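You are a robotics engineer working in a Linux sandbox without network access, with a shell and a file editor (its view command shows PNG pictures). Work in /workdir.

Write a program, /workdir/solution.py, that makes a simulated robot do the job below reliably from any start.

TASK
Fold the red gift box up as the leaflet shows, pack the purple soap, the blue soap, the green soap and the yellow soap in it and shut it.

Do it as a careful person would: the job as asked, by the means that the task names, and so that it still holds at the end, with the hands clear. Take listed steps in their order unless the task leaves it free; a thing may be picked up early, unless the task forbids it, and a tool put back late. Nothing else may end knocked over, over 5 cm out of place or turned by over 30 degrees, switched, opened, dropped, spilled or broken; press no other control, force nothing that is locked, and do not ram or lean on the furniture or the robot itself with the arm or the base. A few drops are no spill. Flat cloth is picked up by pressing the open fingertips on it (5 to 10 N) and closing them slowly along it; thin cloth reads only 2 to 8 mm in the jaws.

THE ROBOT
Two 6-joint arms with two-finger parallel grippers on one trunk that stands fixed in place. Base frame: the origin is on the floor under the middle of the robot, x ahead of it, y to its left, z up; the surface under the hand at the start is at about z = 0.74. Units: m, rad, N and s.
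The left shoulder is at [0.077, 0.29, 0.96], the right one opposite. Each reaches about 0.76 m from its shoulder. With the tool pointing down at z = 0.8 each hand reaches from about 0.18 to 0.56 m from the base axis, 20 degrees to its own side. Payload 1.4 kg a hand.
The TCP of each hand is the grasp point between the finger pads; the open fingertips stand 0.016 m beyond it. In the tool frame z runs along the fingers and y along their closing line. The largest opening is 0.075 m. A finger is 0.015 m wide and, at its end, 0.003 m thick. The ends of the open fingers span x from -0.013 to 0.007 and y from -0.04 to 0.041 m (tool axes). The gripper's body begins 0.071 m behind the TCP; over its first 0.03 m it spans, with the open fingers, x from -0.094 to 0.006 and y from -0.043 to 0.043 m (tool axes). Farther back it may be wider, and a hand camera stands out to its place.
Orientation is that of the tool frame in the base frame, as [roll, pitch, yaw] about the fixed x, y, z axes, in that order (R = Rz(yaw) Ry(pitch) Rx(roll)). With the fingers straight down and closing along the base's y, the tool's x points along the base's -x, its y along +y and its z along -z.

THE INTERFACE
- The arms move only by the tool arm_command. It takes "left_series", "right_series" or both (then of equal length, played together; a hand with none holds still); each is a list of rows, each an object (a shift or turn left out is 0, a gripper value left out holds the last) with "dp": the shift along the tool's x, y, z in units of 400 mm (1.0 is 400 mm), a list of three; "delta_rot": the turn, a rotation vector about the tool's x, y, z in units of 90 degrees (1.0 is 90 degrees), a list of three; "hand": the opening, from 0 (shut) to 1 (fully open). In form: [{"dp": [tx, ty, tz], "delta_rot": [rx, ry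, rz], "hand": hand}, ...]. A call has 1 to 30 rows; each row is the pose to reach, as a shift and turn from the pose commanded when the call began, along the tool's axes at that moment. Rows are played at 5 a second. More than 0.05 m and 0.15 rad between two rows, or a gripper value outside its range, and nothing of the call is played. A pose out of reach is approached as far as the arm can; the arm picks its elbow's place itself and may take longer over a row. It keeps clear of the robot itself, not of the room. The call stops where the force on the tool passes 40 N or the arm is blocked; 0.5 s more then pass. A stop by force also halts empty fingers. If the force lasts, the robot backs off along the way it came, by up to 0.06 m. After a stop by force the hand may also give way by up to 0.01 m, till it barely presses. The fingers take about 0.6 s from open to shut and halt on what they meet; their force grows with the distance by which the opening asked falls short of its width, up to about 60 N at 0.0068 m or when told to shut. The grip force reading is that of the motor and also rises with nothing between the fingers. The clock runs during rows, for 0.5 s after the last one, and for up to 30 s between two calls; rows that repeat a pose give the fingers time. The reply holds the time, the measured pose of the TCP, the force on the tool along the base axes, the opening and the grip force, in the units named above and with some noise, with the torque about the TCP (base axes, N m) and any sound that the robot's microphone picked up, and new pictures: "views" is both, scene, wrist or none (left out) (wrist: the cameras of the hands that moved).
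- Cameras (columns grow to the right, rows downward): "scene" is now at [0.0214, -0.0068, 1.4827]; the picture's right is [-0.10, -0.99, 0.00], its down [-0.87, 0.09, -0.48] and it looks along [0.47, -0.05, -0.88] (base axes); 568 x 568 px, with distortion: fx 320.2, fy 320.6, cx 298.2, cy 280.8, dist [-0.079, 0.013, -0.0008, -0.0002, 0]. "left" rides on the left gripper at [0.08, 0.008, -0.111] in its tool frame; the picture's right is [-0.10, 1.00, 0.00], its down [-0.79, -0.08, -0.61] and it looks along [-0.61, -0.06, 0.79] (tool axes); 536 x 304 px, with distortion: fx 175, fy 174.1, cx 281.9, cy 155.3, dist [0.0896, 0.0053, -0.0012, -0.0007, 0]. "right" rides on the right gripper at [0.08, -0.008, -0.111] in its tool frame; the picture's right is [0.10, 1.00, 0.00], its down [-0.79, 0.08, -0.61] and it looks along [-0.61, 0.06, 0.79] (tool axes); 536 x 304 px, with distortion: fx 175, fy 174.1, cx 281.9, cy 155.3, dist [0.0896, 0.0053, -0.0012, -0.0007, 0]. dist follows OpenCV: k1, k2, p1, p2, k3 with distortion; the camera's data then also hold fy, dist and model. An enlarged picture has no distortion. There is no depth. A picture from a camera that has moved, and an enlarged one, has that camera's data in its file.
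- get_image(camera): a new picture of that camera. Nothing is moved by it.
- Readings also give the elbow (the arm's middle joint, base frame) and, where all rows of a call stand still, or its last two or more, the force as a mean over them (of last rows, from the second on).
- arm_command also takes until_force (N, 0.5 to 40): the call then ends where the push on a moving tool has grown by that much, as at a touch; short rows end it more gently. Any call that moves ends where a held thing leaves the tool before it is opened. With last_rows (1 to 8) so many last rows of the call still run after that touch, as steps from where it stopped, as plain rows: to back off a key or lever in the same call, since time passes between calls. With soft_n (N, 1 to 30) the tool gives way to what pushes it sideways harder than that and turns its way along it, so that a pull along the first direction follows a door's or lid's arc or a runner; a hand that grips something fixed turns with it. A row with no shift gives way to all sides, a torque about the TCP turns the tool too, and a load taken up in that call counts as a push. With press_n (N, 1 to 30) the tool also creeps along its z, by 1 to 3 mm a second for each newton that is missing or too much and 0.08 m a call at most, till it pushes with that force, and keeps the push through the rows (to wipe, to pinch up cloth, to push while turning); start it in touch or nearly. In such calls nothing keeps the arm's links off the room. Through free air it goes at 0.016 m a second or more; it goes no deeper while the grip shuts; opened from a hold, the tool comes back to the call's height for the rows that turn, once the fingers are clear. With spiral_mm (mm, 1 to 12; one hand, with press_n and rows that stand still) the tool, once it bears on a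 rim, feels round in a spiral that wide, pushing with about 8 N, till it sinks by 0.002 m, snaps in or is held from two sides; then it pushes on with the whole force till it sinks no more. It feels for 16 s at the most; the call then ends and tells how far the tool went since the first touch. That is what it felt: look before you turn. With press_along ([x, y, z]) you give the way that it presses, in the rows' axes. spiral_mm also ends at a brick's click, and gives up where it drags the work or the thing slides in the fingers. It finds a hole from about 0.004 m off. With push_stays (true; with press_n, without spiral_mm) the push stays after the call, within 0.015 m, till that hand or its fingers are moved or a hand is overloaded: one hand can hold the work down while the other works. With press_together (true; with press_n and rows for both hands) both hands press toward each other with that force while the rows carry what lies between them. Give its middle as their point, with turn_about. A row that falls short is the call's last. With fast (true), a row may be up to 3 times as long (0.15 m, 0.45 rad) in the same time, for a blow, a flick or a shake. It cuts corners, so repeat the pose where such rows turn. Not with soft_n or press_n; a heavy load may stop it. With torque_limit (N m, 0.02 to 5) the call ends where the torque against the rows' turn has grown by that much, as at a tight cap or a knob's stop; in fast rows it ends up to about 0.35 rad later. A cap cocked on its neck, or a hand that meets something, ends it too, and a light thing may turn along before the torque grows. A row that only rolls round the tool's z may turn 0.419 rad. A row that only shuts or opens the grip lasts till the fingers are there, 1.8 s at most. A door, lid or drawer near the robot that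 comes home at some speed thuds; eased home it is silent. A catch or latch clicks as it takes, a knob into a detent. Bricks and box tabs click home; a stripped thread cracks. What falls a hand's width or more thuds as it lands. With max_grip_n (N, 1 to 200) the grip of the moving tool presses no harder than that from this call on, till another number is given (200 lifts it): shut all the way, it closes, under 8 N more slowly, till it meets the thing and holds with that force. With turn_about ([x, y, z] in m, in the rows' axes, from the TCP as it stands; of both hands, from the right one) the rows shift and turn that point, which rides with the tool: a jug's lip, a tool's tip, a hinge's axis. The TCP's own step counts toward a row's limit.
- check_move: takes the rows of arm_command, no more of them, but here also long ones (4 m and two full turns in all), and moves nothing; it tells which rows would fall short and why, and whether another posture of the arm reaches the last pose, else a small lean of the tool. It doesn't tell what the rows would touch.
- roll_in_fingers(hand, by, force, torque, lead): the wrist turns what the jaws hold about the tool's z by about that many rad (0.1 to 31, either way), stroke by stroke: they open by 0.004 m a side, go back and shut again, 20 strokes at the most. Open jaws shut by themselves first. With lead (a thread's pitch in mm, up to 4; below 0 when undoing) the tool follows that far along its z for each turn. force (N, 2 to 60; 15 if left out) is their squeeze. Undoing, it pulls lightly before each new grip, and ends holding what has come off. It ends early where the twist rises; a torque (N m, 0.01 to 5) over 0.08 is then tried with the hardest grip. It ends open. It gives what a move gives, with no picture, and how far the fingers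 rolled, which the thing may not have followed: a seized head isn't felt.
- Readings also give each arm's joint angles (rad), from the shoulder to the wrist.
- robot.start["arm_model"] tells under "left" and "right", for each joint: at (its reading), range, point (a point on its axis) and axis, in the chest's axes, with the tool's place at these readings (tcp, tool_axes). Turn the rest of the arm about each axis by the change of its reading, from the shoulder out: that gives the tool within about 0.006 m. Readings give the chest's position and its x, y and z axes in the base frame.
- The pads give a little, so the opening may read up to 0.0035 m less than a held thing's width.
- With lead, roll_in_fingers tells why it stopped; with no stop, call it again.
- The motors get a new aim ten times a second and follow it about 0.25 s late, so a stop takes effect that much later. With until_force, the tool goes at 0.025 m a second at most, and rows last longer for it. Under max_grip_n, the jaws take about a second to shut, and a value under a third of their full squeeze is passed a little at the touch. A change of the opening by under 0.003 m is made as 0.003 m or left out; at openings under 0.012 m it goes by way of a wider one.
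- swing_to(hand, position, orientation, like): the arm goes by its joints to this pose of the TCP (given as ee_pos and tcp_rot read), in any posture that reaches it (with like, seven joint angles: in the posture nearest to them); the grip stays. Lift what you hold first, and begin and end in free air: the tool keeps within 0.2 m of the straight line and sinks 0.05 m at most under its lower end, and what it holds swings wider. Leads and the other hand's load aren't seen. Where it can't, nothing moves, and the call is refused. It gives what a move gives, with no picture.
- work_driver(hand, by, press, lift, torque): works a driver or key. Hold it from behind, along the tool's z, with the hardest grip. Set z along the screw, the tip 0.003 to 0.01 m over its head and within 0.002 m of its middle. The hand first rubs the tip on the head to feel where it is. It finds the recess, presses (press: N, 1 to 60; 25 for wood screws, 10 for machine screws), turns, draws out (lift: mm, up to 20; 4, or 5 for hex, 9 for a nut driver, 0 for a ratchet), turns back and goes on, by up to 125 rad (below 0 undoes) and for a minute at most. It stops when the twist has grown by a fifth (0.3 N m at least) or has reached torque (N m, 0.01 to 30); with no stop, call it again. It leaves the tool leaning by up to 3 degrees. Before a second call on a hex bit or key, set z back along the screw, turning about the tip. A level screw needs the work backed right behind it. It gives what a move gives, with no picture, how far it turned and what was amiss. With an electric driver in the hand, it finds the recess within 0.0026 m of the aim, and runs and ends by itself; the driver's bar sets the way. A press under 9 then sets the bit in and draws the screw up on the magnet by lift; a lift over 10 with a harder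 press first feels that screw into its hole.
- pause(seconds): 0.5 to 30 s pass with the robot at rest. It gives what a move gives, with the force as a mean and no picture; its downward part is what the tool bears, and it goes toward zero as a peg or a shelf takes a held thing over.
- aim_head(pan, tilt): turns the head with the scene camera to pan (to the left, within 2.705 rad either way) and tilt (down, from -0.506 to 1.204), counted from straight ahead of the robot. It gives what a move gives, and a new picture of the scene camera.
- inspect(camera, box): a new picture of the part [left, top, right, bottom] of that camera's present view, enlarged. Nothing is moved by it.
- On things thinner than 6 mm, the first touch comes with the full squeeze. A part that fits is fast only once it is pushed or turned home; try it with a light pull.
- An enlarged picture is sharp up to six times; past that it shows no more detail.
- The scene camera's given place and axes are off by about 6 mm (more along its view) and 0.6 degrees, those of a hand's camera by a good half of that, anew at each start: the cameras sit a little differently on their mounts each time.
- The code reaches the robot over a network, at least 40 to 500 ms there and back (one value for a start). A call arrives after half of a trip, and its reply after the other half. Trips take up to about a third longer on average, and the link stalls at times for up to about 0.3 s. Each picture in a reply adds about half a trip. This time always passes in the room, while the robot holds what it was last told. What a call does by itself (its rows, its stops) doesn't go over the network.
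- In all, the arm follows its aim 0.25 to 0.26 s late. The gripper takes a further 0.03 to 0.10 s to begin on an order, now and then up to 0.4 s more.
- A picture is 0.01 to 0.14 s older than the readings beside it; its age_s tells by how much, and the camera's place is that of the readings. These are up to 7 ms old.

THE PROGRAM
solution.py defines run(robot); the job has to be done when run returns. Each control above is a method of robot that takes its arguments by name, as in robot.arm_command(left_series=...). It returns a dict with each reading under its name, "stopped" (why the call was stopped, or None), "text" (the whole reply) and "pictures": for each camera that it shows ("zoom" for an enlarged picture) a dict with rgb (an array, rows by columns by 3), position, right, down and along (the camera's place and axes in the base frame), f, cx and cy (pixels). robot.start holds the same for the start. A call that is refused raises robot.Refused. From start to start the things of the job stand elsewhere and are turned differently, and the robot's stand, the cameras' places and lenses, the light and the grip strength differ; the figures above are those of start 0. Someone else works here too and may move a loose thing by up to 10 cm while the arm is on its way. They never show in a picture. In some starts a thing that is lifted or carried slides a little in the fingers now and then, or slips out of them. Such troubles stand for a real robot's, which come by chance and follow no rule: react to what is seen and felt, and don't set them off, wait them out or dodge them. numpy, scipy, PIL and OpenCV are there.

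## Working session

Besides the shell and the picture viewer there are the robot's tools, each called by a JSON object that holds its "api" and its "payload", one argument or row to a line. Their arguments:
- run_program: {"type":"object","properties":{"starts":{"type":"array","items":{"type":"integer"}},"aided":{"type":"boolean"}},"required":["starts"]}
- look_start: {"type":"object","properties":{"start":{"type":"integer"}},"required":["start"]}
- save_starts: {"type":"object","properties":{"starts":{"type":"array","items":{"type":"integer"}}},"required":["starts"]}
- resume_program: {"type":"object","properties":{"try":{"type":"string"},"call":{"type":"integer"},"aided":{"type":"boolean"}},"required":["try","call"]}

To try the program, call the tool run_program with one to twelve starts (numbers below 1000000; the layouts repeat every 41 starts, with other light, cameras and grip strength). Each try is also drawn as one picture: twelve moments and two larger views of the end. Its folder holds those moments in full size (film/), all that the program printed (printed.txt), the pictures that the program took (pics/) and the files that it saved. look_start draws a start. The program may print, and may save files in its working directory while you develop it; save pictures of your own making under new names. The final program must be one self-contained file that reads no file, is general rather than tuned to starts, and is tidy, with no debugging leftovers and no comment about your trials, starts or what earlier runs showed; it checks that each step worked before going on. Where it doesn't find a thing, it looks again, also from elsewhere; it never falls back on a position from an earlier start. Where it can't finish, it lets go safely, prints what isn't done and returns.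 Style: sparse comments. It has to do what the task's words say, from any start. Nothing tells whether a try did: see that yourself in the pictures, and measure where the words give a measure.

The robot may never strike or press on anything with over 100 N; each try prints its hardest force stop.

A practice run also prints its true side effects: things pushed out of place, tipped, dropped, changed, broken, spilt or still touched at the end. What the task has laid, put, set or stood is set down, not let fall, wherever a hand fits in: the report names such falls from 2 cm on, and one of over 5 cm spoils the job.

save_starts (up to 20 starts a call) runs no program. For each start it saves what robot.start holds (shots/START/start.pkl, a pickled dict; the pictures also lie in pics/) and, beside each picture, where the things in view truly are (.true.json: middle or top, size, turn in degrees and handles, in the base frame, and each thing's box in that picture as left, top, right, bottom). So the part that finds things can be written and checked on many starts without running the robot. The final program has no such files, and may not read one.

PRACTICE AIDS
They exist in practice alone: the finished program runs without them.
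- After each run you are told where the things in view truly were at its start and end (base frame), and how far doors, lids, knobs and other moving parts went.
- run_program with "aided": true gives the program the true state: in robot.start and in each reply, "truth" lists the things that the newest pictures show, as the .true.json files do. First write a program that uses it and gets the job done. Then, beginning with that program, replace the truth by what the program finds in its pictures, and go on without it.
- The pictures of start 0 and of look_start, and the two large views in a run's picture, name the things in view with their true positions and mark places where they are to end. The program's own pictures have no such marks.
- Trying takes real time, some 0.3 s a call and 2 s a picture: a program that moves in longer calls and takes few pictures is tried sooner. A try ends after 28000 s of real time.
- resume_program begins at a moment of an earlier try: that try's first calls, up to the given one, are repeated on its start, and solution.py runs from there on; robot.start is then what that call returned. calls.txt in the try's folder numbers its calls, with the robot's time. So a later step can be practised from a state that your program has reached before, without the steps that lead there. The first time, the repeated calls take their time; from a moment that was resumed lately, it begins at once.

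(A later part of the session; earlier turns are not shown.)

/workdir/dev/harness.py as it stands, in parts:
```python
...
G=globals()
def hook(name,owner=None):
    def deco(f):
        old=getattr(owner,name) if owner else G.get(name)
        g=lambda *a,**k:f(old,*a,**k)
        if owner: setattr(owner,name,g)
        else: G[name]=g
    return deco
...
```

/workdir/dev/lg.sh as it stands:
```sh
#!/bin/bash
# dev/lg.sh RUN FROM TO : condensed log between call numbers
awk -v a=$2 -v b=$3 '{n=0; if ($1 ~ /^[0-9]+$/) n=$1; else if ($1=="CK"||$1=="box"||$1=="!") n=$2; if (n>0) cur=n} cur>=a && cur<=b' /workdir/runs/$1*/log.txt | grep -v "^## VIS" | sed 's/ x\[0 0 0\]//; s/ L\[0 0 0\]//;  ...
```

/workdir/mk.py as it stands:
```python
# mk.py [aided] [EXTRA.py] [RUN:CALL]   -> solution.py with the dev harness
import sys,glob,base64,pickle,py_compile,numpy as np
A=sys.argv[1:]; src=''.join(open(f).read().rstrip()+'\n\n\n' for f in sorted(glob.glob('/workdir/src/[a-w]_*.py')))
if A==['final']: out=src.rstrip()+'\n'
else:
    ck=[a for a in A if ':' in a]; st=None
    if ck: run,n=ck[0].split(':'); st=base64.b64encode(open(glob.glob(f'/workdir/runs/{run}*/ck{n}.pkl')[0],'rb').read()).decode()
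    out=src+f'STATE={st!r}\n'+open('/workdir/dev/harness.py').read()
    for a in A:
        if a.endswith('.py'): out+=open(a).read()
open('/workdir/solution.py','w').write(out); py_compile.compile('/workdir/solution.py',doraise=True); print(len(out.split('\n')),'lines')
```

View /workdir/runs/087_start26/film.png

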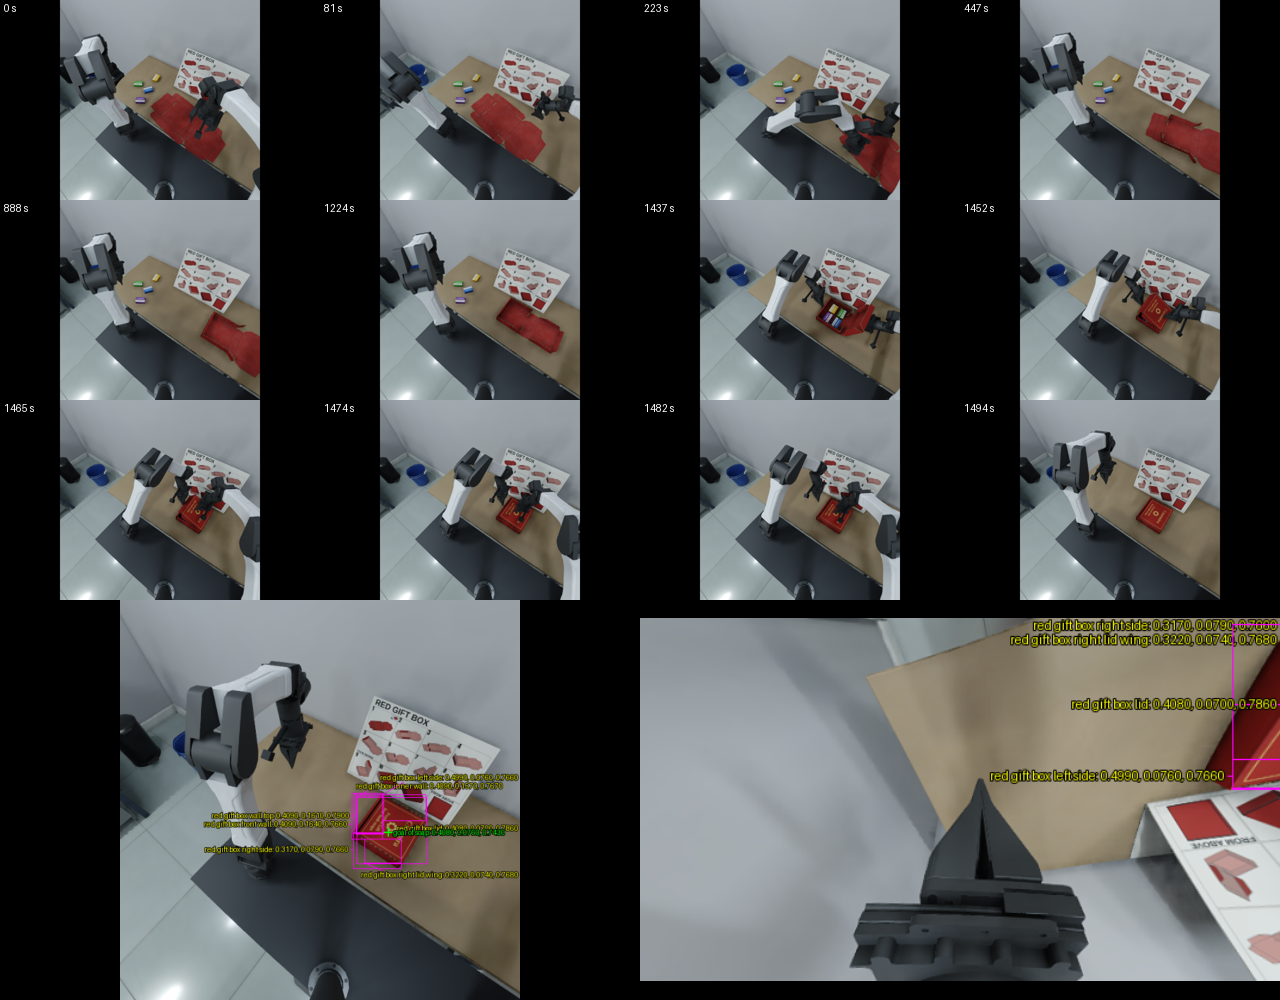

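```bash
cd /workdir && dev/lg.sh 087 0 9999 200 | tail -34; cat /tmp/dry_a.txt
```

```text
box 710 204,80,-1 moved [0. 0.] 0.0 err [-0. 0.] -0.3 [0.03] front 90/90 rim 85/79 inner 93/100 back 31 lid 44/42 flap 71/69 side+ 91/90 fe+ 90/90 be+ 91 wing+ 93/93 side- 91 fe- 87/90 be- 102 wing- 9
score 14.973979019478445
CK 711 before back
job back right z [ 0. -0.66 -0.75] x [1. 0. 0.] p [ 0. 40.] | pin [ 0. -91.] [ 0.01 0.73 -0.68] from 31,44,71
717 2 31,44,71 true 33,42,?,90,93,92,92,102 w0 e[-3 3 2] F[-2 0 -1] | e[-2 0 1] F[-1 0 1]
720 2 31,44,71 true 33,42,?,90,93,92,92,102 w0 e[-1 3 0] F[-1 0 1] | e[-2 0 0] F[0 0 1]
723 4 43,45,71 true 49,42,?,90,93,92,92,102 d [-0. -2.] w0 e[0 -2 1] L[0 -2 0] F[0 3 -1] | e[-2 1 -1] F[3 -2 2]
726 6 66,46,71 true 70,50,?,90,93,92,92,102 d [-0. -2.] w0 e[1 -3 -1] L[0 -3 -1] F[1 3 0] | e[-2 1 -1] F[0 -2 0]
728 8 85,48,71 true 87,50,69,90,93,?,92,102 d [-0. -2.] w0 e[2 -1 -4] L[0 -4 -2] F[2 2 0] | e[-2 1 -1] F[-1 -2 1]
730 10 90,54,71 true 90,58,69,90,93,?,92,102 w0 e[1 -5 -1] L[0 -5 -2] F[-4 1 -2] | e[0 0 0] F[-2 -3 -2]
732 12 90,62,71 true 90,62,69,90,93,?,92,102 w0 e[1 -4 -2] L[0 -4 -2] F[2 3 0] | e[-1 1 0] F[1 -1 0]
734 14 90,67,71 true 90,66,69,90,93,?,92,102 w0 e[1 -4 0] L[0 -2 -2] F[5 3 1] | e[-1 1 -1] F[1 -1 1]
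736 16 90,69,71 true 90,69,69,90,93,92,?,? w0 e[2 -5 0] L[0 -2 -1] F[6 4 0] | e[-1 1 -1] F[-1 -1 -1]
739 18 deepest 90,69,71 true ?,70,69,90,93,92,?,? w0 e[1 -5 1] L[0 -1 -1] F[4 4 0] | e[-1 0 -1] F[-1 -1 -1]
741 20 90,69,60 true 86,73,69,90,93,92,?,? w0 e[0 -1 0] L[0 -1 -1] x[0 2 1] F[2 3 0] | e[-1 -3 -2] F[-1 -1 -2]
743 22 90,69,60 true 86,73,69,90,93,92,?,? w0 e[0 -1 0] L[0 -1 -1] x[0 2 1] F[2 1 1] | e[2 -5 -4] F[2 0 0]
745 24 90,69,80 true 86,73,70,90,93,92,?,? w0 e[1 -1 0] L[0 -1 -1] x[0 2 1] F[2 2 1] | e[1 0 -2] F[3 0 1]
747 26 90,69,110 true 85,72,101,90,93,92,?,? w0 e[2 0 4] L[0 -2 -2] x[0 2 1] F[-4 0 4] | e[1 -1 -4] F[5 -3 -2]
750 28 90,73,113 true ?,77,109,90,93,92,?,? w0 e[2 0 1] L[0 -3 -4] x[0 2 1] F[0 1 4] | e[0 3 -3] F[-5 0 -3]
753 30 90,81,105 true ?,84,99,90,93,92,?,? w0 e[2 0 -1] L[0 -3 -6] x[0 2 1] F[1 2 3] | e[-1 3 -1] F[-5 -2 -3]
756 32 90,84,102 true ?,88,90,90,93,92,?,? w0 e[2 2 -4] L[0 -2 -5] x[0 2 1] F[0 -1 2] | e[1 -4 -2] F[-4 1 -1]
759 34 90,84,102 true ?,88,90,90,93,92,?,? w0 e[2 2 -4] L[0 -2 -4] x[0 2 1] F[3 3 0] | e[1 -5 -2] F[-3 -1 -2]
762 36 90,91,95 true ?,95,85,90,93,91,?,? w0 e[1 3 -5] L[0 -2 -7] x[0 2 1] F[2 2 4] | e[1 -6 -2] F[-1 0 0]
765 38 90,91,95 true ?,95,85,90,93,91,?,? w0 e[2 2 -5] L[0 -3 -9] x[0 2 1] F[-3 0 8] | e[1 -6 -2] F[-1 0 -1]
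768 40 90,90,90 true ?,95,85,90,93,91,?,? w0 e[2 0 -2] F[-4 -3 -1] | e[-1 -2 1] F[1 1 -1]
770 41 90,90,90 true 88,95,85,90,93,91,?,? w0 e[2 -1 0] F[-5 -4 0] | e[-1 -2 1] F[1 0 -1]
box 773 204,79,-1 moved [-0. 1.] 0.3 err [-0. 1.] -0.0 [0.07] front 90/90 rim 85/79 inner 93/100 back 88 lid 96/95 flap 86/85 side+ 90/90 fe+ 90/90 be+ 91 wing+ 93/93 side- 92/91 fe- 87 be- 102 wing- 
## DONE
CK 773 end
25 hookL80/41 p2L p0L p1L drag[145,90] s T s f T f f T f b b T w w f l b PK3L PK2L PK1L PK0L T shut OK | 302 92s
16 p0L p3L p2R p2L drag[145,135] s s f p1L T f T f p1L f b T b w w f l b PK1L PK0L PK2L PK3L shut OK | 304 53s
0 p2R p1L p3L p0L drag[120,45] s s f T f f f b b T w w f l b PK3L PK1L PK2R PK0L shut OK | 289 30s
7 p1L p2L hookL80/40 p0L p3L drag[170,135] s s f f f f b T b w w f l b PK0L PK2L PK3L PK1L T shut OK | 299 32s
34 p0L p2L hookL80/65 hookL30/40 p1L hookL20/40 s T s f T f T f f b b T w w f l b PK1L PK0L PK2L hookL70/40 PK3L shut OK | 309 56s
6 p0L p2L s T s f T f f f b b T w w f l b PK3L PK1L PK2L PK0L shut OK | 270 32s
12 p2L p0L p1L drag[145,90] s s f T f T f f b b T w w f l b PK3L PK2L PK1L PK0L shut OK | 296 54s
3 p0L p2R hookL80/60 p3L p2L p1L drag[170,45] s s f T f f f b T b w w f l b PK0L PK1L PK2L PK3L shut OK | 302 46s
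```

```bash
cd /workdir && export OMP_NUM_THREADS=1 OPENBLAS_NUM_THREADS=1 && cat > dev/x_run.py <<'EOF'
WATCH=1; LOOK_AWAY=True
@hook('perform')
def _(old,s,job,h,a,b):
    roll='side+' in job.after and 'rim' in job.after; lid=job.after.get('back',0)>60
    G.update(ALSO=['front ear+','front ear-'] if roll else ['front','wing+','wing-','back ear+','back ear-'] if lid else []); old(s,job,h,a,b)
EOF
python mk.py dev/x_run.py; (nohup python dev/dry.py 1 2 4 5 8 9 10 11 13 14 15 17 18 19 20 21 22 23 24 26 27 28 29 30 31 32 33 35 36 37 38 39 40 > /tmp/dry_b.txt 2>&1 &)
```

```text
2636 lines
```

{"api": "run_program", "payload": {
  "starts": [48,57,66,75,41,44,53,70],
  "aided": true
}}

```text
start 48: the program ran to its end; ended at 668 s after 379 calls; force stops 0; side effects: none; picture: runs/088_start48/film.png
truly, at the start (base frame, m): red gift box middle [0.281, -0.149, 0.741], turned 136.0 degrees; soap middle [0.432, 0.142, 0.75], turned -123.0 degrees; red gift box inside top [0.28, -0.15, 0.743], turned 136.0 degrees; soap middle [0.51, 0.212, 0.75], turned -6.0 degrees; soap middle [0.603, -0.012, 0.75], turned -2.0 degrees; soap middle [0.666, 0.146, 0.75], turned -89.0 degrees; red gift box front wall middle [0.358, -0.07, 0.741], turned to -0.0 degrees (shut 90.0, open 0.0); red gift box wall top middle [0.378, -0.05, 0.741], turned to -0.0 degrees (shut 90.0, open 0.0); red gift box left side middle [0.363, -0.23, 0.741], turned to 0.0 degrees (shut 90.0, open 0.0); red gift box right side middle [0.198, -0.068, 0.741], turned to 0.0 degrees (shut 90.0, open 0.0); red gift box left front ear middle [0.442, -0.15, 0.741], turned to -0.0 degrees (shut 90.0, open 0.0); red gift box inner wall middle [0.397, -0.031, 0.741], turned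 to 0.0 degrees (shut 90.0, open 0.0); gift box leaflet middle [0.44, -0.32, 0.875], turned -136.0 degrees; red gift box back wall middle [0.203, -0.228, 0.741], turned to -0.0 degrees (shut 90.0, open 0.0); red gift box right front ear middle [0.277, 0.012, 0.741], turned to -0.0 degrees (shut 90.0, open 0.0); red gift box left back ear middle [0.286, -0.308, 0.741], turned to 0.0 degrees (shut 90.0, open 0.0)
truly, at the end (base frame, m): red gift box middle [0.303, 0.016, 0.741], turned 147.0 degrees; soap middle [0.652, -0.018, 0.75], turned 153.0 degrees; red gift box inside top [0.302, 0.015, 0.743], turned 147.0 degrees; soap middle [0.702, 0.208, 0.75], turned -7.0 degrees; soap middle [0.568, 0.35, 0.75], turned 6.0 degrees; soap middle [0.495, 0.28, 0.75], turned -27.0 degrees; gift box leaflet middle [0.44, -0.32, 0.875], turned -136.0 degrees; red gift box left lid wing middle [0.272, -0.225, 0.742], turned to 0.1 degrees (shut 90.0, open 0.0); red gift box lid flap middle [0.13, -0.25, 0.742], turned to 0.0 degrees (shut 90.0, open 0.0); red gift box lid middle [0.185, -0.165, 0.742], turned to -0.0 degrees (shut 90.0, open 0.0); red gift box inner wall middle [0.393, 0.155, 0.743], turned to -0.0 degrees (shut 90.0, open 0.0); red gift box left back ear middle [0.335, -0.132, 0.764], turned to -30.0 degrees (shut 90.0, open 0.0); red gift box wall top middle [0.378, 0.132, 0.742], turned to -0.0 degrees (shut 90.0, open 0.0); red gift box front wall middle [0.363, 0.109, 0.742], turned to 1.1 degrees (shut 90.0, open 0.0); red gift box back wall middle [0.243, -0.077, 0.742], turned to 0.0 degrees (shut 90.0, open 0.0); red gift box left front ear middle [0.445, 0.058, 0.765], turned to -4.4 degrees (shut 90.0, open 0.0)
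truly, parts that move: red gift box front wall turns from 90 (shut) to 0 (open) degrees: -0 at the start, -0 to 1.1 on the way, 1.1 at the end; red gift box wall top turns from 90 (shut) to 0 (open) degrees: -0 at the start, -0 to -0 on the way, -0 at the end; red gift box left side turns from 90 (shut) to 0 (open) degrees: 0 at the start, 0 to 154.6 on the way, 82.9 at the end; red gift box right side turns from 90 (shut) to 0 (open) degrees: 0 at the start, 0 to 148.1 on the way, 78.5 at the end; red gift box left front ear turns from 90 (shut) to 0 (open) degrees: -0 at the start, -54.2 to -0 on the way, -4.4 at the end; red gift box inner wall turns from 90 (shut) to 0 (open) degrees: 0 at the start, 0 to 0 on the way, -0 at the end; red gift box back wall turns from 90 (shut) to 0 (open) degrees: -0 at the start, -0.6 to 0.2 on the way, 0 at the end; red gift box right front ear turns from 90 (shut) to 0 (open) degrees: -0 at the start, -26.3 to 142.6 on the way, 72.9 at the end
cal6 cal7 pkL(4) draw(79) pkL(4) pkL(5) pkL(4) dra dra side+L=85 pkL(5) side-R=82 pkL(3) fe+L=73 tow fe-L=-5 fe-L=-5 fe-L=-5 fe-L=-4 fe-L=-5 fe-L=-4 fe-L=-5 fe-L=-5 fe-L=-5 FAILED the front ear- does not stay folded | n=378 clock=663 t=1046

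start 57: the program ran to its end; ended at 1430 s after 618 calls; force stops 2, the hardest at 40 N; side effects: none; picture: runs/088_start57/film.png
truly, at the start (base frame, m): red gift box middle [0.293, -0.216, 0.741], turned 102.0 degrees; soap middle [0.503, -0.033, 0.75], turned -107.0 degrees; red gift box inside top [0.292, -0.216, 0.743], turned 102.0 degrees; soap middle [0.554, 0.113, 0.75], turned -79.0 degrees; soap middle [0.71, -0.16, 0.75], turned -39.0 degrees; soap middle [0.618, -0.057, 0.75], turned -87.0 degrees; red gift box front wall middle [0.402, -0.193, 0.741], turned to -0.0 degrees (shut 90.0, open 0.0); red gift box wall top middle [0.428, -0.187, 0.741], turned to -0.0 degrees (shut 90.0, open 0.0); red gift box left side middle [0.318, -0.329, 0.741], turned to 0.0 degrees (shut 90.0, open 0.0); red gift box right side middle [0.269, -0.103, 0.741], turned to 0.0 degrees (shut 90.0, open 0.0); red gift box left front ear middle [0.428, -0.305, 0.741], turned to -0.0 degrees (shut 90.0, open 0.0); red gift box inner wall middle [0.455, -0.181, 0.741], turned to -0.0 degrees (shut 90.0, open 0.0); red gift box back wall middle [0.185, -0.24, 0.741], turned to -0.0 degrees (shut 90.0, open 0.0); red gift box right front ear middle [0.379, -0.079, 0.741], turned to -0.0 degrees (shut 90.0, open 0.0); gift box leaflet middle [0.467, -0.432, 0.875], turned -135.0 degrees; red gift box left back ear middle [0.21, -0.352, 0.741], turned to 0.0 degrees (shut 90.0, open 0.0)
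truly, at the end (base frame, m): red gift box middle [0.528, 0.006, 0.741], turned 148.0 degrees; soap middle [0.545, -0.049, 0.753], turned -36.0 degrees; soap middle [0.581, 0.008, 0.753], turned -32.0 degrees; soap middle [0.484, -0.006, 0.753], turned 146.0 degrees; gift box leaflet middle [0.471, -0.448, 0.875], turned -134.0 degrees
truly, parts that move: red gift box front wall turns from 90 (shut) to 0 (open) degrees: -0 at the start, -0.2 to 90.7 on the way, 89.5 at the end; red gift box wall top turns from 90 (shut) to 0 (open) degrees: -0 at the start, -0 to 80.5 on the way, 77.8 at the end; red gift box left side turns from 90 (shut) to 0 (open) degrees: 0 at the start, 0 to 160.2 on the way, 89.6 at the end; red gift box right side turns from 90 (shut) to 0 (open) degrees: 0 at the start, 0 to 155.2 on the way, 89.6 at the end; red gift box left front ear turns from 90 (shut) to 0 (open) degrees: -0 at the start, -74.6 to 148.4 on the way, 89.6 at the end; red gift box inner wall turns from 90 (shut) to 0 (open) degrees: -0 at the start, -0 to 122.2 on the way, 101.1 at the end; red gift box back wall turns from 90 (shut) to 0 (open) degrees: -0 at the start, -1.4 to 87.6 on the way, 87.6 at the end; red gift box right front ear turns from 90 (shut) to 0 (open) degrees: -0 at the start, -57.2 to 137.1 on the way, 89.6 at the end
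cal6 cal10 pkL(274) pkR(5) pkR(10) pkL(5) pkL(3) pkL(8) dra side+L=88 side-R=86 fe+R=-26 fe+R=-2 fe+L=-20 fe+L=76 tow fe-R=80 tow frontL=40,18,3 rollL !304:stop=40,37,35 rollL prs !322:click, click=91,85,93 be-R=92 pkL(21) tow tow be+L=102 wing+L=67 wing+L=95 wing-R=93 tow flapR=61 pkL(7) lidR=41,1 backR !521:stop=0 backR=24 PKL(208) PKL(214) PKL(222) PKL(4) PKL(7) PKL(16) PKL(7) shutR=87,103,86 DONE | n=617 clock=1425 t=1591

start 66: the program ran to its end; ended at 1008 s after 553 calls; force stops 4, the hardest at 45 N; side effects: gift lavender on the floor; gift lime on the floor; gift sandal on the floor; picture: runs/088_start66/film.png
truly, at the start (base frame, m): red gift box middle [0.347, -0.042, 0.741], turned 146.0 degrees; soap middle [0.474, 0.14, 0.75], turned -123.0 degrees; red gift box inside top [0.346, -0.043, 0.743], turned 146.0 degrees; soap middle [0.534, 0.237, 0.75], turned 35.0 degrees; soap middle [0.627, -0.034, 0.75], turned 8.0 degrees; soap middle [0.656, 0.233, 0.75], turned 44.0 degrees; red gift box back wall middle [0.285, -0.134, 0.741], turned to -0.0 degrees (shut 90.0, open 0.0); red gift box left side middle [0.443, -0.107, 0.741], turned to 0.0 degrees (shut 90.0, open 0.0); red gift box left back ear middle [0.381, -0.198, 0.741], turned to 0.0 degrees (shut 90.0, open 0.0); red gift box right side middle [0.251, 0.023, 0.741], turned to 0.0 degrees (shut 90.0, open 0.0); red gift box right back ear middle [0.19, -0.069, 0.741], turned to 0.0 degrees (shut 90.0, open 0.0); red gift box front wall middle [0.409, 0.05, 0.741], turned to -0.0 degrees (shut 90.0, open 0.0); red gift box lid middle [0.226, -0.221, 0.741], turned to 0.0 degrees (shut 90.0, open 0.0); red gift box wall top middle [0.425, 0.072, 0.741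], turned to -0.0 degrees (shut 90.0, open 0.0); gift box leaflet middle [0.446, -0.32, 0.875], turned -134.0 degrees; red gift box left lid wing middle [0.312, -0.283, 0.741], turned to 0.0 degrees (shut 90.0, open 0.0)
truly, at the end (base frame, m): red gift box middle [0.546, 0.336, 0.741], turned 160.0 degrees; soap middle [0.768, 0.442, 0.01], turned 100.0 degrees; red gift box inside top [0.545, 0.334, 0.743], turned 160.0 degrees; soap middle [0.617, -0.042, 0.75], turned -35.0 degrees; soap middle [0.407, 0.427, 0.022], turned 34.0 degrees; soap middle [0.753, 0.515, 0.01], turned 3.0 degrees; gift box leaflet middle [0.4, -0.39, 0.875], turned -135.0 degrees; red gift box right lid wing middle [0.397, 0.185, 0.806], turned to 89.4 degrees (shut 90.0, open 0.0); red gift box right side middle [0.46, 0.367, 0.766], turned to 88.7 degrees (shut 90.0, open 0.0); red gift box right back ear middle [0.457, 0.282, 0.766], turned to 94.7 degrees (shut 90.0, open 0.0); red gift box lid flap middle [0.454, 0.086, 0.855], turned to 59.6 degrees (shut 90.0, open 0.0); red gift box lid middle [0.476, 0.147, 0.789], turned to 35.3 degrees (shut 90.0, open 0.0); red gift box back wall middle [0.508, 0.232, 0.741], turned to -0.0 degrees (shut 90.0, open 0.0); red gift box wall top middle [0.575, 0.414, 0.79], turned to 79.1 degrees (shut 90.0, open 0.0); red gift box inner wall middle [0.574, 0.41, 0.767], turned to 99.9 degrees (shut 90.0, open 0.0); red gift box front wall middle [0.576, 0.417, 0.766], turned to 89.5 degrees (shut 90.0, open 0.0)
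truly, parts that move: red gift box back wall turns from 90 (shut) to 0 (open) degrees: -0 at the start, -1.9 to 1.2 on the way, -0 at the end; red gift box left side turns from 90 (shut) to 0 (open) degrees: 0 at the start, 0 to 159.8 on the way, 88.7 at the end; red gift box left back ear turns from 90 (shut) to 0 (open) degrees: 0 at the start, -73.3 to 172 on the way, 87.7 at the end; red gift box right side turns from 90 (shut) to 0 (open) degrees: 0 at the start, 0 to 161 on the way, 88.7 at the end; red gift box right back ear turns from 90 (shut) to 0 (open) degrees: 0 at the start, -78 to 172 on the way, 94.7 at the end; red gift box front wall turns from 90 (shut) to 0 (open) degrees: -0 at the start, -0.2 to 90.5 on the way, 89.5 at the end; red gift box lid turns from 90 (shut) to 0 (open) degrees: 0 at the start, -0.2 to 54.5 on the way, 35.3 at the end; red gift box wall top turns from 90 (shut) to 0 (open) degrees: -0 at the start, -0 to 81.1 on the way, 79.1 at the end
cal10 cal9 pkL(5) pkL(5) pkL(3) pkL(4) dra side+L=85 side-R=84 fe+L !175:stop=-29 fe+L=79 tow fe-L=77 tow frontL=38,16,2 VIS[inner2/16 rim16/1] tow rollL prs prs !273:click, click=91,84,93 VIS[fe+79/90] be+L=93 be-R=87 VIS[fe+79/90] tow wing+L=90 wing-R=90 tow flapR=59 lidR !426:stop=26,2 lidR=38,0 backR boxmoved=4 VIS[fe+80/90] tow backR !461:stop !465:stop=1 VIS[fe+80/90] backR=0 backR=0 backR=0 backR !521:thud, thud, th=0 FAILED the green soap is not to be seen | n=552 clock=1005 t=1368

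start 75: the program ran to its end; ended at 999 s after 423 calls; force stops 5, the hardest at 45 N; side effects: none; picture: runs/088_start75/film.png
truly, at the start (base frame, m): red gift box middle [0.42, -0.153, 0.741], turned 137.0 degrees; soap middle [0.598, 0.009, 0.75], turned 35.0 degrees; red gift box inside top [0.419, -0.155, 0.743], turned 137.0 degrees; soap middle [0.588, 0.118, 0.75], turned 23.0 degrees; soap middle [0.694, -0.038, 0.75], turned -5.0 degrees; soap middle [0.75, 0.084, 0.75], turned -105.0 degrees; red gift box right side middle [0.335, -0.074, 0.741], turned to 0.0 degrees (shut 90.0, open 0.0); red gift box right back ear middle [0.26, -0.155, 0.741], turned to 0.0 degrees (shut 90.0, open 0.0); red gift box back wall middle [0.344, -0.234, 0.741], turned to -0.0 degrees (shut 90.0, open 0.0); red gift box right lid wing middle [0.193, -0.242, 0.741], turned to 0.0 degrees (shut 90.0, open 0.0); red gift box right front ear middle [0.412, 0.008, 0.741], turned to -0.0 degrees (shut 90.0, open 0.0); red gift box lid middle [0.272, -0.311, 0.741], turned to 0.0 degrees (shut 90.0, open 0.0); red gift box front wall middle [0.495, -0.072, 0.741], turned to -0.0 degrees (shut 90.0, open 0.0); red gift box wall top middle [0.514, -0.052, 0.741], turned to -0.0 degrees (shut 90.0, open 0.0); red gift box left side middle [0.504, -0.232, 0.741], turned to 0.0 degrees (shut 90.0, open 0.0); red gift box left back ear middle [0.429, -0.313, 0.741], turned to 0.0 degrees (shut 90.0, open 0.0)
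truly, at the end (base frame, m): red gift box middle [0.391, -0.124, 0.741], turned 149.0 degrees; soap middle [0.643, 0.219, 0.75], turned -31.0 degrees; soap middle [0.585, 0.161, 0.75], turned -41.0 degrees; soap middle [0.723, 0.291, 0.75], turned 5.0 degrees; soap middle [0.688, 0.117, 0.75], turned -17.0 degrees; red gift box lid flap middle [0.228, -0.396, 0.742], turned to 0.0 degrees (shut 90.0, open 0.0); red gift box left lid wing middle [0.369, -0.366, 0.742], turned to 0.2 degrees (shut 90.0, open 0.0); red gift box lid middle [0.28, -0.309, 0.742], turned to -0.1 degrees (shut 90.0, open 0.0); gift box leaflet middle [0.53, -0.441, 0.875], turned -136.0 degrees; red gift box left back ear middle [0.427, -0.269, 0.765], turned to -31.2 degrees (shut 90.0, open 0.0); red gift box back wall middle [0.334, -0.219, 0.742], turned to 0.1 degrees (shut 90.0, open 0.0); red gift box right front ear middle [0.38, -0.02, 0.766], turned to 89.9 degrees (shut 90.0, open 0.0)
truly, parts that move: red gift box right side turns from 90 (shut) to 0 (open) degrees: 0 at the start, 0 to 150.7 on the way, 88.6 at the end; red gift box right back ear turns from 90 (shut) to 0 (open) degrees: 0 at the start, -54.2 to 0.2 on the way, -26.5 at the end; red gift box back wall turns from 90 (shut) to 0 (open) degrees: -0 at the start, -0.8 to 2.7 on the way, 0.1 at the end; red gift box right lid wing turns from 90 (shut) to 0 (open) degrees: 0 at the start, 0 to 1.1 on the way, 1.1 at the end; red gift box right front ear turns from 90 (shut) to 0 (open) degrees: -0 at the start, -36.3 to 135.6 on the way, 89.9 at the end; red gift box lid turns from 90 (shut) to 0 (open) degrees: 0 at the start, -0.6 to 0 on the way, -0.1 at the end; red gift box front wall turns from 90 (shut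) to 0 (open) degrees: -0 at the start, -1.1 to 90.6 on the way, 89.5 at the end; red gift box wall top turns from 90 (shut) to 0 (open) degrees: -0 at the start, -0 to 81.7 on the way, 80 at the end
cal10 cal9 pkL(6) pkL(6) pkL(12) draw(76) draw(81) pkL(10) side-R=86 tow side+L=89 fe+L=5 fe+L=73 tow fe-R !234:reach !235:reach !236:reach=78 tow frontL=43,16,3 VIS[inner3/16] rollL prs prs prs prs !305:click, click=91,86,94 be+R=-23 be+R=-22 be+R=-22 be+R !359:stop=-22 be+R !370:stop=-23 be+R !381:stop=-22 be+R !392:stop=-22 be+R=-26 be+R !416:stop=-26 FAILED the back ear+ does not stay folded | n=422 clock=993 t=1235

start 41: the program ran to its end; ended at 1669 s after 897 calls; force stops 1, the hardest at 46 N; side effects: none; picture: runs/088_start41/film.png
truly, at the start (base frame, m): red gift box middle [0.401, -0.169, 0.741], turned 145.0 degrees; soap middle [0.552, 0.159, 0.75], turned -144.0 degrees; red gift box inside top [0.4, -0.17, 0.743], turned 145.0 degrees; soap middle [0.399, 0.144, 0.75], turned 167.0 degrees; soap middle [0.341, 0.048, 0.75], turned -33.0 degrees; soap middle [0.546, 0.067, 0.75], turned -100.0 degrees; red gift box back wall middle [0.337, -0.259, 0.741], turned to -0.0 degrees (shut 90.0, open 0.0); red gift box right back ear middle [0.243, -0.192, 0.741], turned to 0.0 degrees (shut 90.0, open 0.0); red gift box right side middle [0.307, -0.102, 0.741], turned to 0.0 degrees (shut 90.0, open 0.0); red gift box left back ear middle [0.432, -0.326, 0.741], turned to 0.0 degrees (shut 90.0, open 0.0); red gift box left side middle [0.496, -0.236, 0.741], turned to 0.0 degrees (shut 90.0, open 0.0); red gift box lid middle [0.276, -0.345, 0.741], turned to 0.0 degrees (shut 90.0, open 0.0); red gift box front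 wall middle [0.466, -0.079, 0.741], turned to -0.0 degrees (shut 90.0, open 0.0); red gift box right front ear middle [0.372, -0.01, 0.741], turned to -0.0 degrees (shut 90.0, open 0.0); red gift box right lid wing middle [0.188, -0.287, 0.741], turned to 0.0 degrees (shut 90.0, open 0.0); red gift box wall top middle [0.481, -0.056, 0.741], turned to -0.0 degrees (shut 90.0, open 0.0)
truly, at the end (base frame, m): red gift box middle [0.524, 0.052, 0.741], turned 146.0 degrees; soap middle [0.576, 0.048, 0.753], turned -33.0 degrees; soap middle [0.506, 0.093, 0.753], turned -35.0 degrees; gift box leaflet middle [0.686, -0.325, 0.875], turned -90.0 degrees
truly, parts that move: red gift box back wall turns from 90 (shut) to 0 (open) degrees: -0 at the start, -1.5 to 87.5 on the way, 87.5 at the end; red gift box right back ear turns from 90 (shut) to 0 (open) degrees: 0 at the start, -28.5 to 172 on the way, 89.8 at the end; red gift box right side turns from 90 (shut) to 0 (open) degrees: 0 at the start, 0 to 146.9 on the way, 89.6 at the end; red gift box left back ear turns from 90 (shut) to 0 (open) degrees: 0 at the start, -75.3 to 172 on the way, 89.8 at the end; red gift box left side turns from 90 (shut) to 0 (open) degrees: 0 at the start, 0 to 160.1 on the way, 89.6 at the end; red gift box lid turns from 90 (shut) to 0 (open) degrees: 0 at the start, -0.4 to 94.8 on the way, 94.8 at the end; red gift box front wall turns from 90 (shut) to 0 (open) degrees: -0 at the start, -0.2 to 90.7 on the way, 89.6 at the end; red gift box right front ear turns from 90 (shut) to 0 (open) degrees: -0 at the start, -22.8 to 147.7 on the way, 89.6 at the end
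cal9 cal9 pkL(1) pkL(4) side+L=87 side-R=88 fe+L=14 fe+L=78 tow fe-L=-30 fe-L=-19 fe-L=78 frontL=42,19,3 VIS[inner3/18] rollL !256:stop=43,34,27 VIS[inner27/49] rollL prs prs prs prs prs prs prs=54,48,62 rollL prs prs prs prs prs prs prs=52,47,61 rollL prs prs prs prs prs prs prs=53,49,63 rollL prs prs prs prs prs prs prs=53,49,63 rollL prs prs prs prs prs prs prs=52,50,64 rollL prs prs prs prs prs prs prs=52,49,63 rollL prs prs prs prs prs prs prs=53,50,64 rollL prs !672:click, click=90,81,90 be+R=91 be-R=92 tow wing+L=93 wing-R=92 flapR=59 lidR=43,0 backR=22 PKL(5) PKL(2) PKL(3) PKL(5) shutR=87,96,86 DONE | n=896 clock=1664 t=2051

start 44: the program ran to its end; ended at 1266 s after 687 calls; force stops 3, the hardest at 42 N; side effects: none; picture: runs/088_start44/film.png
truly, at the start (base frame, m): red gift box middle [0.348, -0.137, 0.741], turned 138.0 degrees; soap middle [0.435, 0.138, 0.75], turned 17.0 degrees; red gift box inside top [0.347, -0.139, 0.743], turned 138.0 degrees; soap middle [0.589, 0.199, 0.75], turned -35.0 degrees; soap middle [0.651, -0.002, 0.75], turned 58.0 degrees; soap middle [0.754, 0.156, 0.75], turned -9.0 degrees; red gift box right side middle [0.263, -0.06, 0.741], turned to 0.0 degrees (shut 90.0, open 0.0); red gift box front wall middle [0.423, -0.055, 0.741], turned to -0.0 degrees (shut 90.0, open 0.0); red gift box right front ear middle [0.338, 0.024, 0.741], turned to -0.0 degrees (shut 90.0, open 0.0); red gift box back wall middle [0.274, -0.219, 0.741], turned to -0.0 degrees (shut 90.0, open 0.0); red gift box wall top middle [0.441, -0.035, 0.741], turned to -0.0 degrees (shut 90.0, open 0.0); red gift box right back ear middle [0.189, -0.141, 0.741], turned to 0.0 degrees (shut 90.0, open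 0.0); red gift box left side middle [0.434, -0.215, 0.741], turned to 0.0 degrees (shut 90.0, open 0.0); red gift box inner wall middle [0.459, -0.015, 0.741], turned to 0.0 degrees (shut 90.0, open 0.0); red gift box left front ear middle [0.509, -0.132, 0.741], turned to -0.0 degrees (shut 90.0, open 0.0); red gift box left back ear middle [0.359, -0.297, 0.741], turned to 0.0 degrees (shut 90.0, open 0.0)
truly, at the end (base frame, m): soap middle [0.431, 0.104, 0.753], turned -37.0 degrees; gift box leaflet middle [0.503, -0.326, 0.875], turned -135.0 degrees; red gift box right side middle [0.412, 0.166, 0.766], turned to 89.6 degrees (shut 90.0, open 0.0); red gift box right lid wing middle [0.413, 0.16, 0.768], turned to 90.1 degrees (shut 90.0, open 0.0)
truly, parts that move: red gift box right side turns from 90 (shut) to 0 (open) degrees: 0 at the start, 0 to 154.2 on the way, 89.6 at the end; red gift box front wall turns from 90 (shut) to 0 (open) degrees: -0 at the start, -0.2 to 90.6 on the way, 89.6 at the end; red gift box right front ear turns from 90 (shut) to 0 (open) degrees: -0 at the start, -50.2 to 142 on the way, 89.6 at the end; red gift box back wall turns from 90 (shut) to 0 (open) degrees: -0 at the start, -0.6 to 87.5 on the way, 87.5 at the end; red gift box wall top turns from 90 (shut) to 0 (open) degrees: -0 at the start, -0 to 80.1 on the way, 76.1 at the end; red gift box right back ear turns from 90 (shut) to 0 (open) degrees: 0 at the start, -56.5 to 172 on the way, 95 at the end; red gift box left side turns from 90 (shut) to 0 (open) degrees: 0 at the start, 0 to 152.1 on the way, 88.7 at the end; red gift box inner wall turns from 90 (shut) to 0 (open) degrees: 0 at the start, -0.1 to 131.4 on the way, 102.8 at the end
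cal9 cal9 pkL(5) pkR(7) !78:slip pkL(162) !86:slip pkL(100) dra side+L=4 side+L=85 tow side-R=87 fe+L=75 tow fe-L=76 tow frontL=33,21,3 VIS[rim21/1 inner3/22] tow VIS[rim18/1 inner3/22] rollL !289:stop=40,30,15 rollL !302:stop=54,27,7 VIS[inner7/52] rollL prs prs !327:click, click=90,78,87 rollL !344:stop=90,83,92 be+L=94 VIS[inner92/102] be-R=91 VIS[inner92/102] tow wing+L=92 wing-R=0 VIS[inner92/102] wing-R=0 VIS[inner92/102] wing-R=92 VIS[inner92/102] flapR=62 VIS[inner92/102] lidR=37,4 VIS[inner92/102] backR boxmoved=2 VIS[inner92/102] backR=21 PKR(1) soapgone PKL(198) VIS[inner92/102] soapgone PKL(197) VIS[inner92/102] soapgone PKL(197) VIS[inner92/102] soapgone PKL(198) VIS[inner93/102] PKL(7) VIS[inner93/102] PKL(4) PKL(8) shutR=86,101,86 DONE | n=686 clock=1261 t=1640

start 53: the program ran to its end; ended at 618 s after 253 calls; force stops 1, the hardest at 45 N; side effects: none; picture: runs/088_start53/film.png
truly, at the start (base frame, m): red gift box middle [0.351, 0.117, 0.741], turned 156.0 degrees; soap middle [0.27, 0.339, 0.75], turned -143.0 degrees; red gift box inside top [0.351, 0.116, 0.743], turned 156.0 degrees; soap middle [0.396, 0.469, 0.75], turned -81.0 degrees; soap middle [0.555, 0.561, 0.75], turned -75.0 degrees; soap middle [0.308, 0.481, 0.75], turned 178.0 degrees; red gift box back wall middle [0.306, 0.016, 0.741], turned to -0.0 degrees (shut 90.0, open 0.0); red gift box right back ear middle [0.201, 0.064, 0.741], turned to 0.0 degrees (shut 90.0, open 0.0); red gift box lid middle [0.263, -0.08, 0.741], turned to -0.0 degrees (shut 90.0, open 0.0); red gift box right front ear middle [0.292, 0.267, 0.741], turned to -0.0 degrees (shut 90.0, open 0.0); red gift box right lid wing middle [0.165, -0.04, 0.741],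 turned to 0.0 degrees (shut 90.0, open 0.0); red gift box left back ear middle [0.412, -0.03, 0.741], turned to 0.0 degrees (shut 90.0, open 0.0); red gift box right side middle [0.246, 0.165, 0.741], turned to 0.0 degrees (shut 90.0, open 0.0); red gift box inner wall middle [0.419, 0.268, 0.741], turned to -0.0 degrees (shut 90.0, open 0.0); red gift box wall top middle [0.408, 0.244, 0.741], turned to -0.0 degrees (shut 90.0, open 0.0); red gift box left lid wing middle [0.358, -0.126, 0.741], turned to 0.0 degrees (shut 90.0, open 0.0)
truly, at the end (base frame, m): red gift box middle [0.359, 0.122, 0.742], turned 145.0 degrees; soap middle [0.302, 0.643, 0.75], turned 146.0 degrees; red gift box inside top [0.358, 0.121, 0.743], turned 145.0 degrees; soap middle [0.396, 0.469, 0.75], turned -81.0 degrees; soap middle [0.285, 0.559, 0.75], turned 75.0 degrees; soap middle [0.308, 0.481, 0.75], turned 178.0 degrees; red gift box left lid wing middle [0.32, -0.118, 0.742], turned to 0.0 degrees (shut 90.0, open 0.0); red gift box lid flap middle [0.177, -0.138, 0.742], turned to 0.0 degrees (shut 90.0, open 0.0); red gift box lid middle [0.235, -0.055, 0.742], turned to -0.1 degrees (shut 90.0, open 0.0); red gift box right front ear middle [0.332, 0.278, 0.755], turned to -3.1 degrees (shut 90.0, open 0.0); red gift box left back ear middle [0.387, -0.027, 0.764], turned to -31.6 degrees (shut 90.0, open 0.0)
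truly, parts that move: red gift box back wall turns from 90 (shut) to 0 (open) degrees: -0 at the start, -0.2 to 0.5 on the way, 0.1 at the end; red gift box right back ear turns from 90 (shut) to 0 (open) degrees: 0 at the start, -76 to 1.3 on the way, -3.9 at the end; red gift box lid turns from 90 (shut) to 0 (open) degrees: -0 at the start, -0.2 to 0.1 on the way, -0.1 at the end; red gift box right front ear turns from 90 (shut) to 0 (open) degrees: -0 at the start, -70.5 to 0.1 on the way, -3.1 at the end; red gift box right lid wing turns from 90 (shut) to 0 (open) degrees: 0 at the start, -0.4 to 0 on the way, -0.4 at the end; red gift box left back ear turns from 90 (shut) to 0 (open) degrees: 0 at the start, -31.7 to 0.3 on the way, -31.6 at the end; red gift box right side turns from 90 (shut) to 0 (open) degrees: 0 at the start, -0.1 to 160.3 on the way, 38.4 at the end; red gift box inner wall turns from 90 (shut) to 0 (open) degrees: -0 at the start, -0.2 to 0.1 on the way, 0.1 at the end
cal9 cal10 pkL(15) pkL(12) side-L=85 tow tow tow tow tow tow tow tow side+L=87 tow tow tow tow fe+L !226:stop=-19 fe+L FAILED the box is not to be seen as it should stand | n=252 clock=612 t=940

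start 70: the program ran to its end; ended at 737 s after 400 calls; force stops 1, the hardest at 53 N; side effects: none; picture: runs/088_start70/film.png
truly, at the start (base frame, m): red gift box middle [0.429, -0.264, 0.741], turned 179.0 degrees; soap middle [0.436, 0.046, 0.75], turned -48.0 degrees; red gift box inside top [0.429, -0.266, 0.743], turned 179.0 degrees; soap middle [0.383, 0.226, 0.75], turned -151.0 degrees; soap middle [0.554, 0.22, 0.75], turned -149.0 degrees; soap middle [0.695, 0.051, 0.75], turned -168.0 degrees; red gift box right front ear middle [0.316, -0.149, 0.741], turned to -0.0 degrees (shut 90.0, open 0.0); red gift box wall top middle [0.432, -0.126, 0.741], turned to -0.0 degrees (shut 90.0, open 0.0); red gift box inner wall middle [0.433, -0.099, 0.741], turned to 0.0 degrees (shut 90.0, open 0.0); red gift box front wall middle [0.432, -0.154, 0.741], turned to -0.0 degrees (shut 90.0, open 0.0); red gift box right side middle [0.314, -0.262, 0.741], turned to 0.0 degrees (shut 90.0, open 0.0); red gift box left front ear middle [0.547, -0.155, 0.741], turned to -0.0 degrees (shut 90.0, open 0.0); red gift box right back ear middle [0.311, -0.372, 0.741], turned to 0.0 degrees (shut 90.0, open 0.0); red gift box left side middle [0.545, -0.267, 0.741], turned to 0.0 degrees (shut 90.0, open 0.0); red gift box back wall middle [0.426, -0.375, 0.741], turned to -0.0 degrees (shut 90.0, open 0.0); red gift box left back ear middle [0.542, -0.377, 0.741], turned to 0.0 degrees (shut 90.0, open 0.0)
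truly, at the end (base frame, m): soap middle [0.342, 0.292, 0.75], turned 25.0 degrees; soap middle [0.383, 0.226, 0.75], turned -151.0 degrees; soap middle [0.554, 0.22, 0.75], turned -149.0 degrees; soap middle [0.381, 0.13, 0.75], turned 176.0 degrees; red gift box lid flap middle [0.284, -0.43, 0.742], turned to 0.0 degrees (shut 90.0, open 0.0); red gift box lid middle [0.321, -0.336, 0.742], turned to -0.1 degrees (shut 90.0, open 0.0); red gift box left lid wing middle [0.418, -0.378, 0.742], turned to 0.0 degrees (shut 90.0, open 0.0); red gift box left back ear middle [0.45, -0.272, 0.765], turned to -9.9 degrees (shut 90.0, open 0.0)
truly, parts that move: red gift box right front ear turns from 90 (shut) to 0 (open) degrees: -0 at the start, -70.9 to 146.5 on the way, 89.9 at the end; red gift box wall top turns from 90 (shut) to 0 (open) degrees: -0 at the start, -0 to 80.9 on the way, 79.5 at the end; red gift box inner wall turns from 90 (shut) to 0 (open) degrees: 0 at the start, -0.2 to 118.2 on the way, 99.5 at the end; red gift box front wall turns from 90 (shut) to 0 (open) degrees: -0 at the start, -0.1 to 93.1 on the way, 89.5 at the end; red gift box right side turns from 90 (shut) to 0 (open) degrees: 0 at the start, 0 to 159.4 on the way, 88.5 at the end; red gift box left front ear turns from 90 (shut) to 0 (open) degrees: -0 at the start, -28.5 to 143.2 on the way, 89.6 at the end; red gift box right back ear turns from 90 (shut) to 0 (open) degrees: 0 at the start, -70.8 to 0.4 on the way, -26 at the end; red gift box left side turns from 90 (shut) to 0 (open) degrees: 0 at the start, 0 to 147 on the way, 88.7 at the end
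cal10 cal10 pkL(5) pkL(19) dra side+L=83 tow side-R=83 fe-L=74 tow fe+L=52 fe+L=76 frontL=38,19,3 rollL !248:stop=48,30,16 rollL prs prs !271:click, click=91,85,93 be+R=-26 be+R=-25 be+R=-25 be+R=-24 be+R=-34 be+R=-34 be+R=-31 be+R=-25 be+R=-25 FAILED the back ear+ does not stay folded | n=399 clock=733 t=982
```

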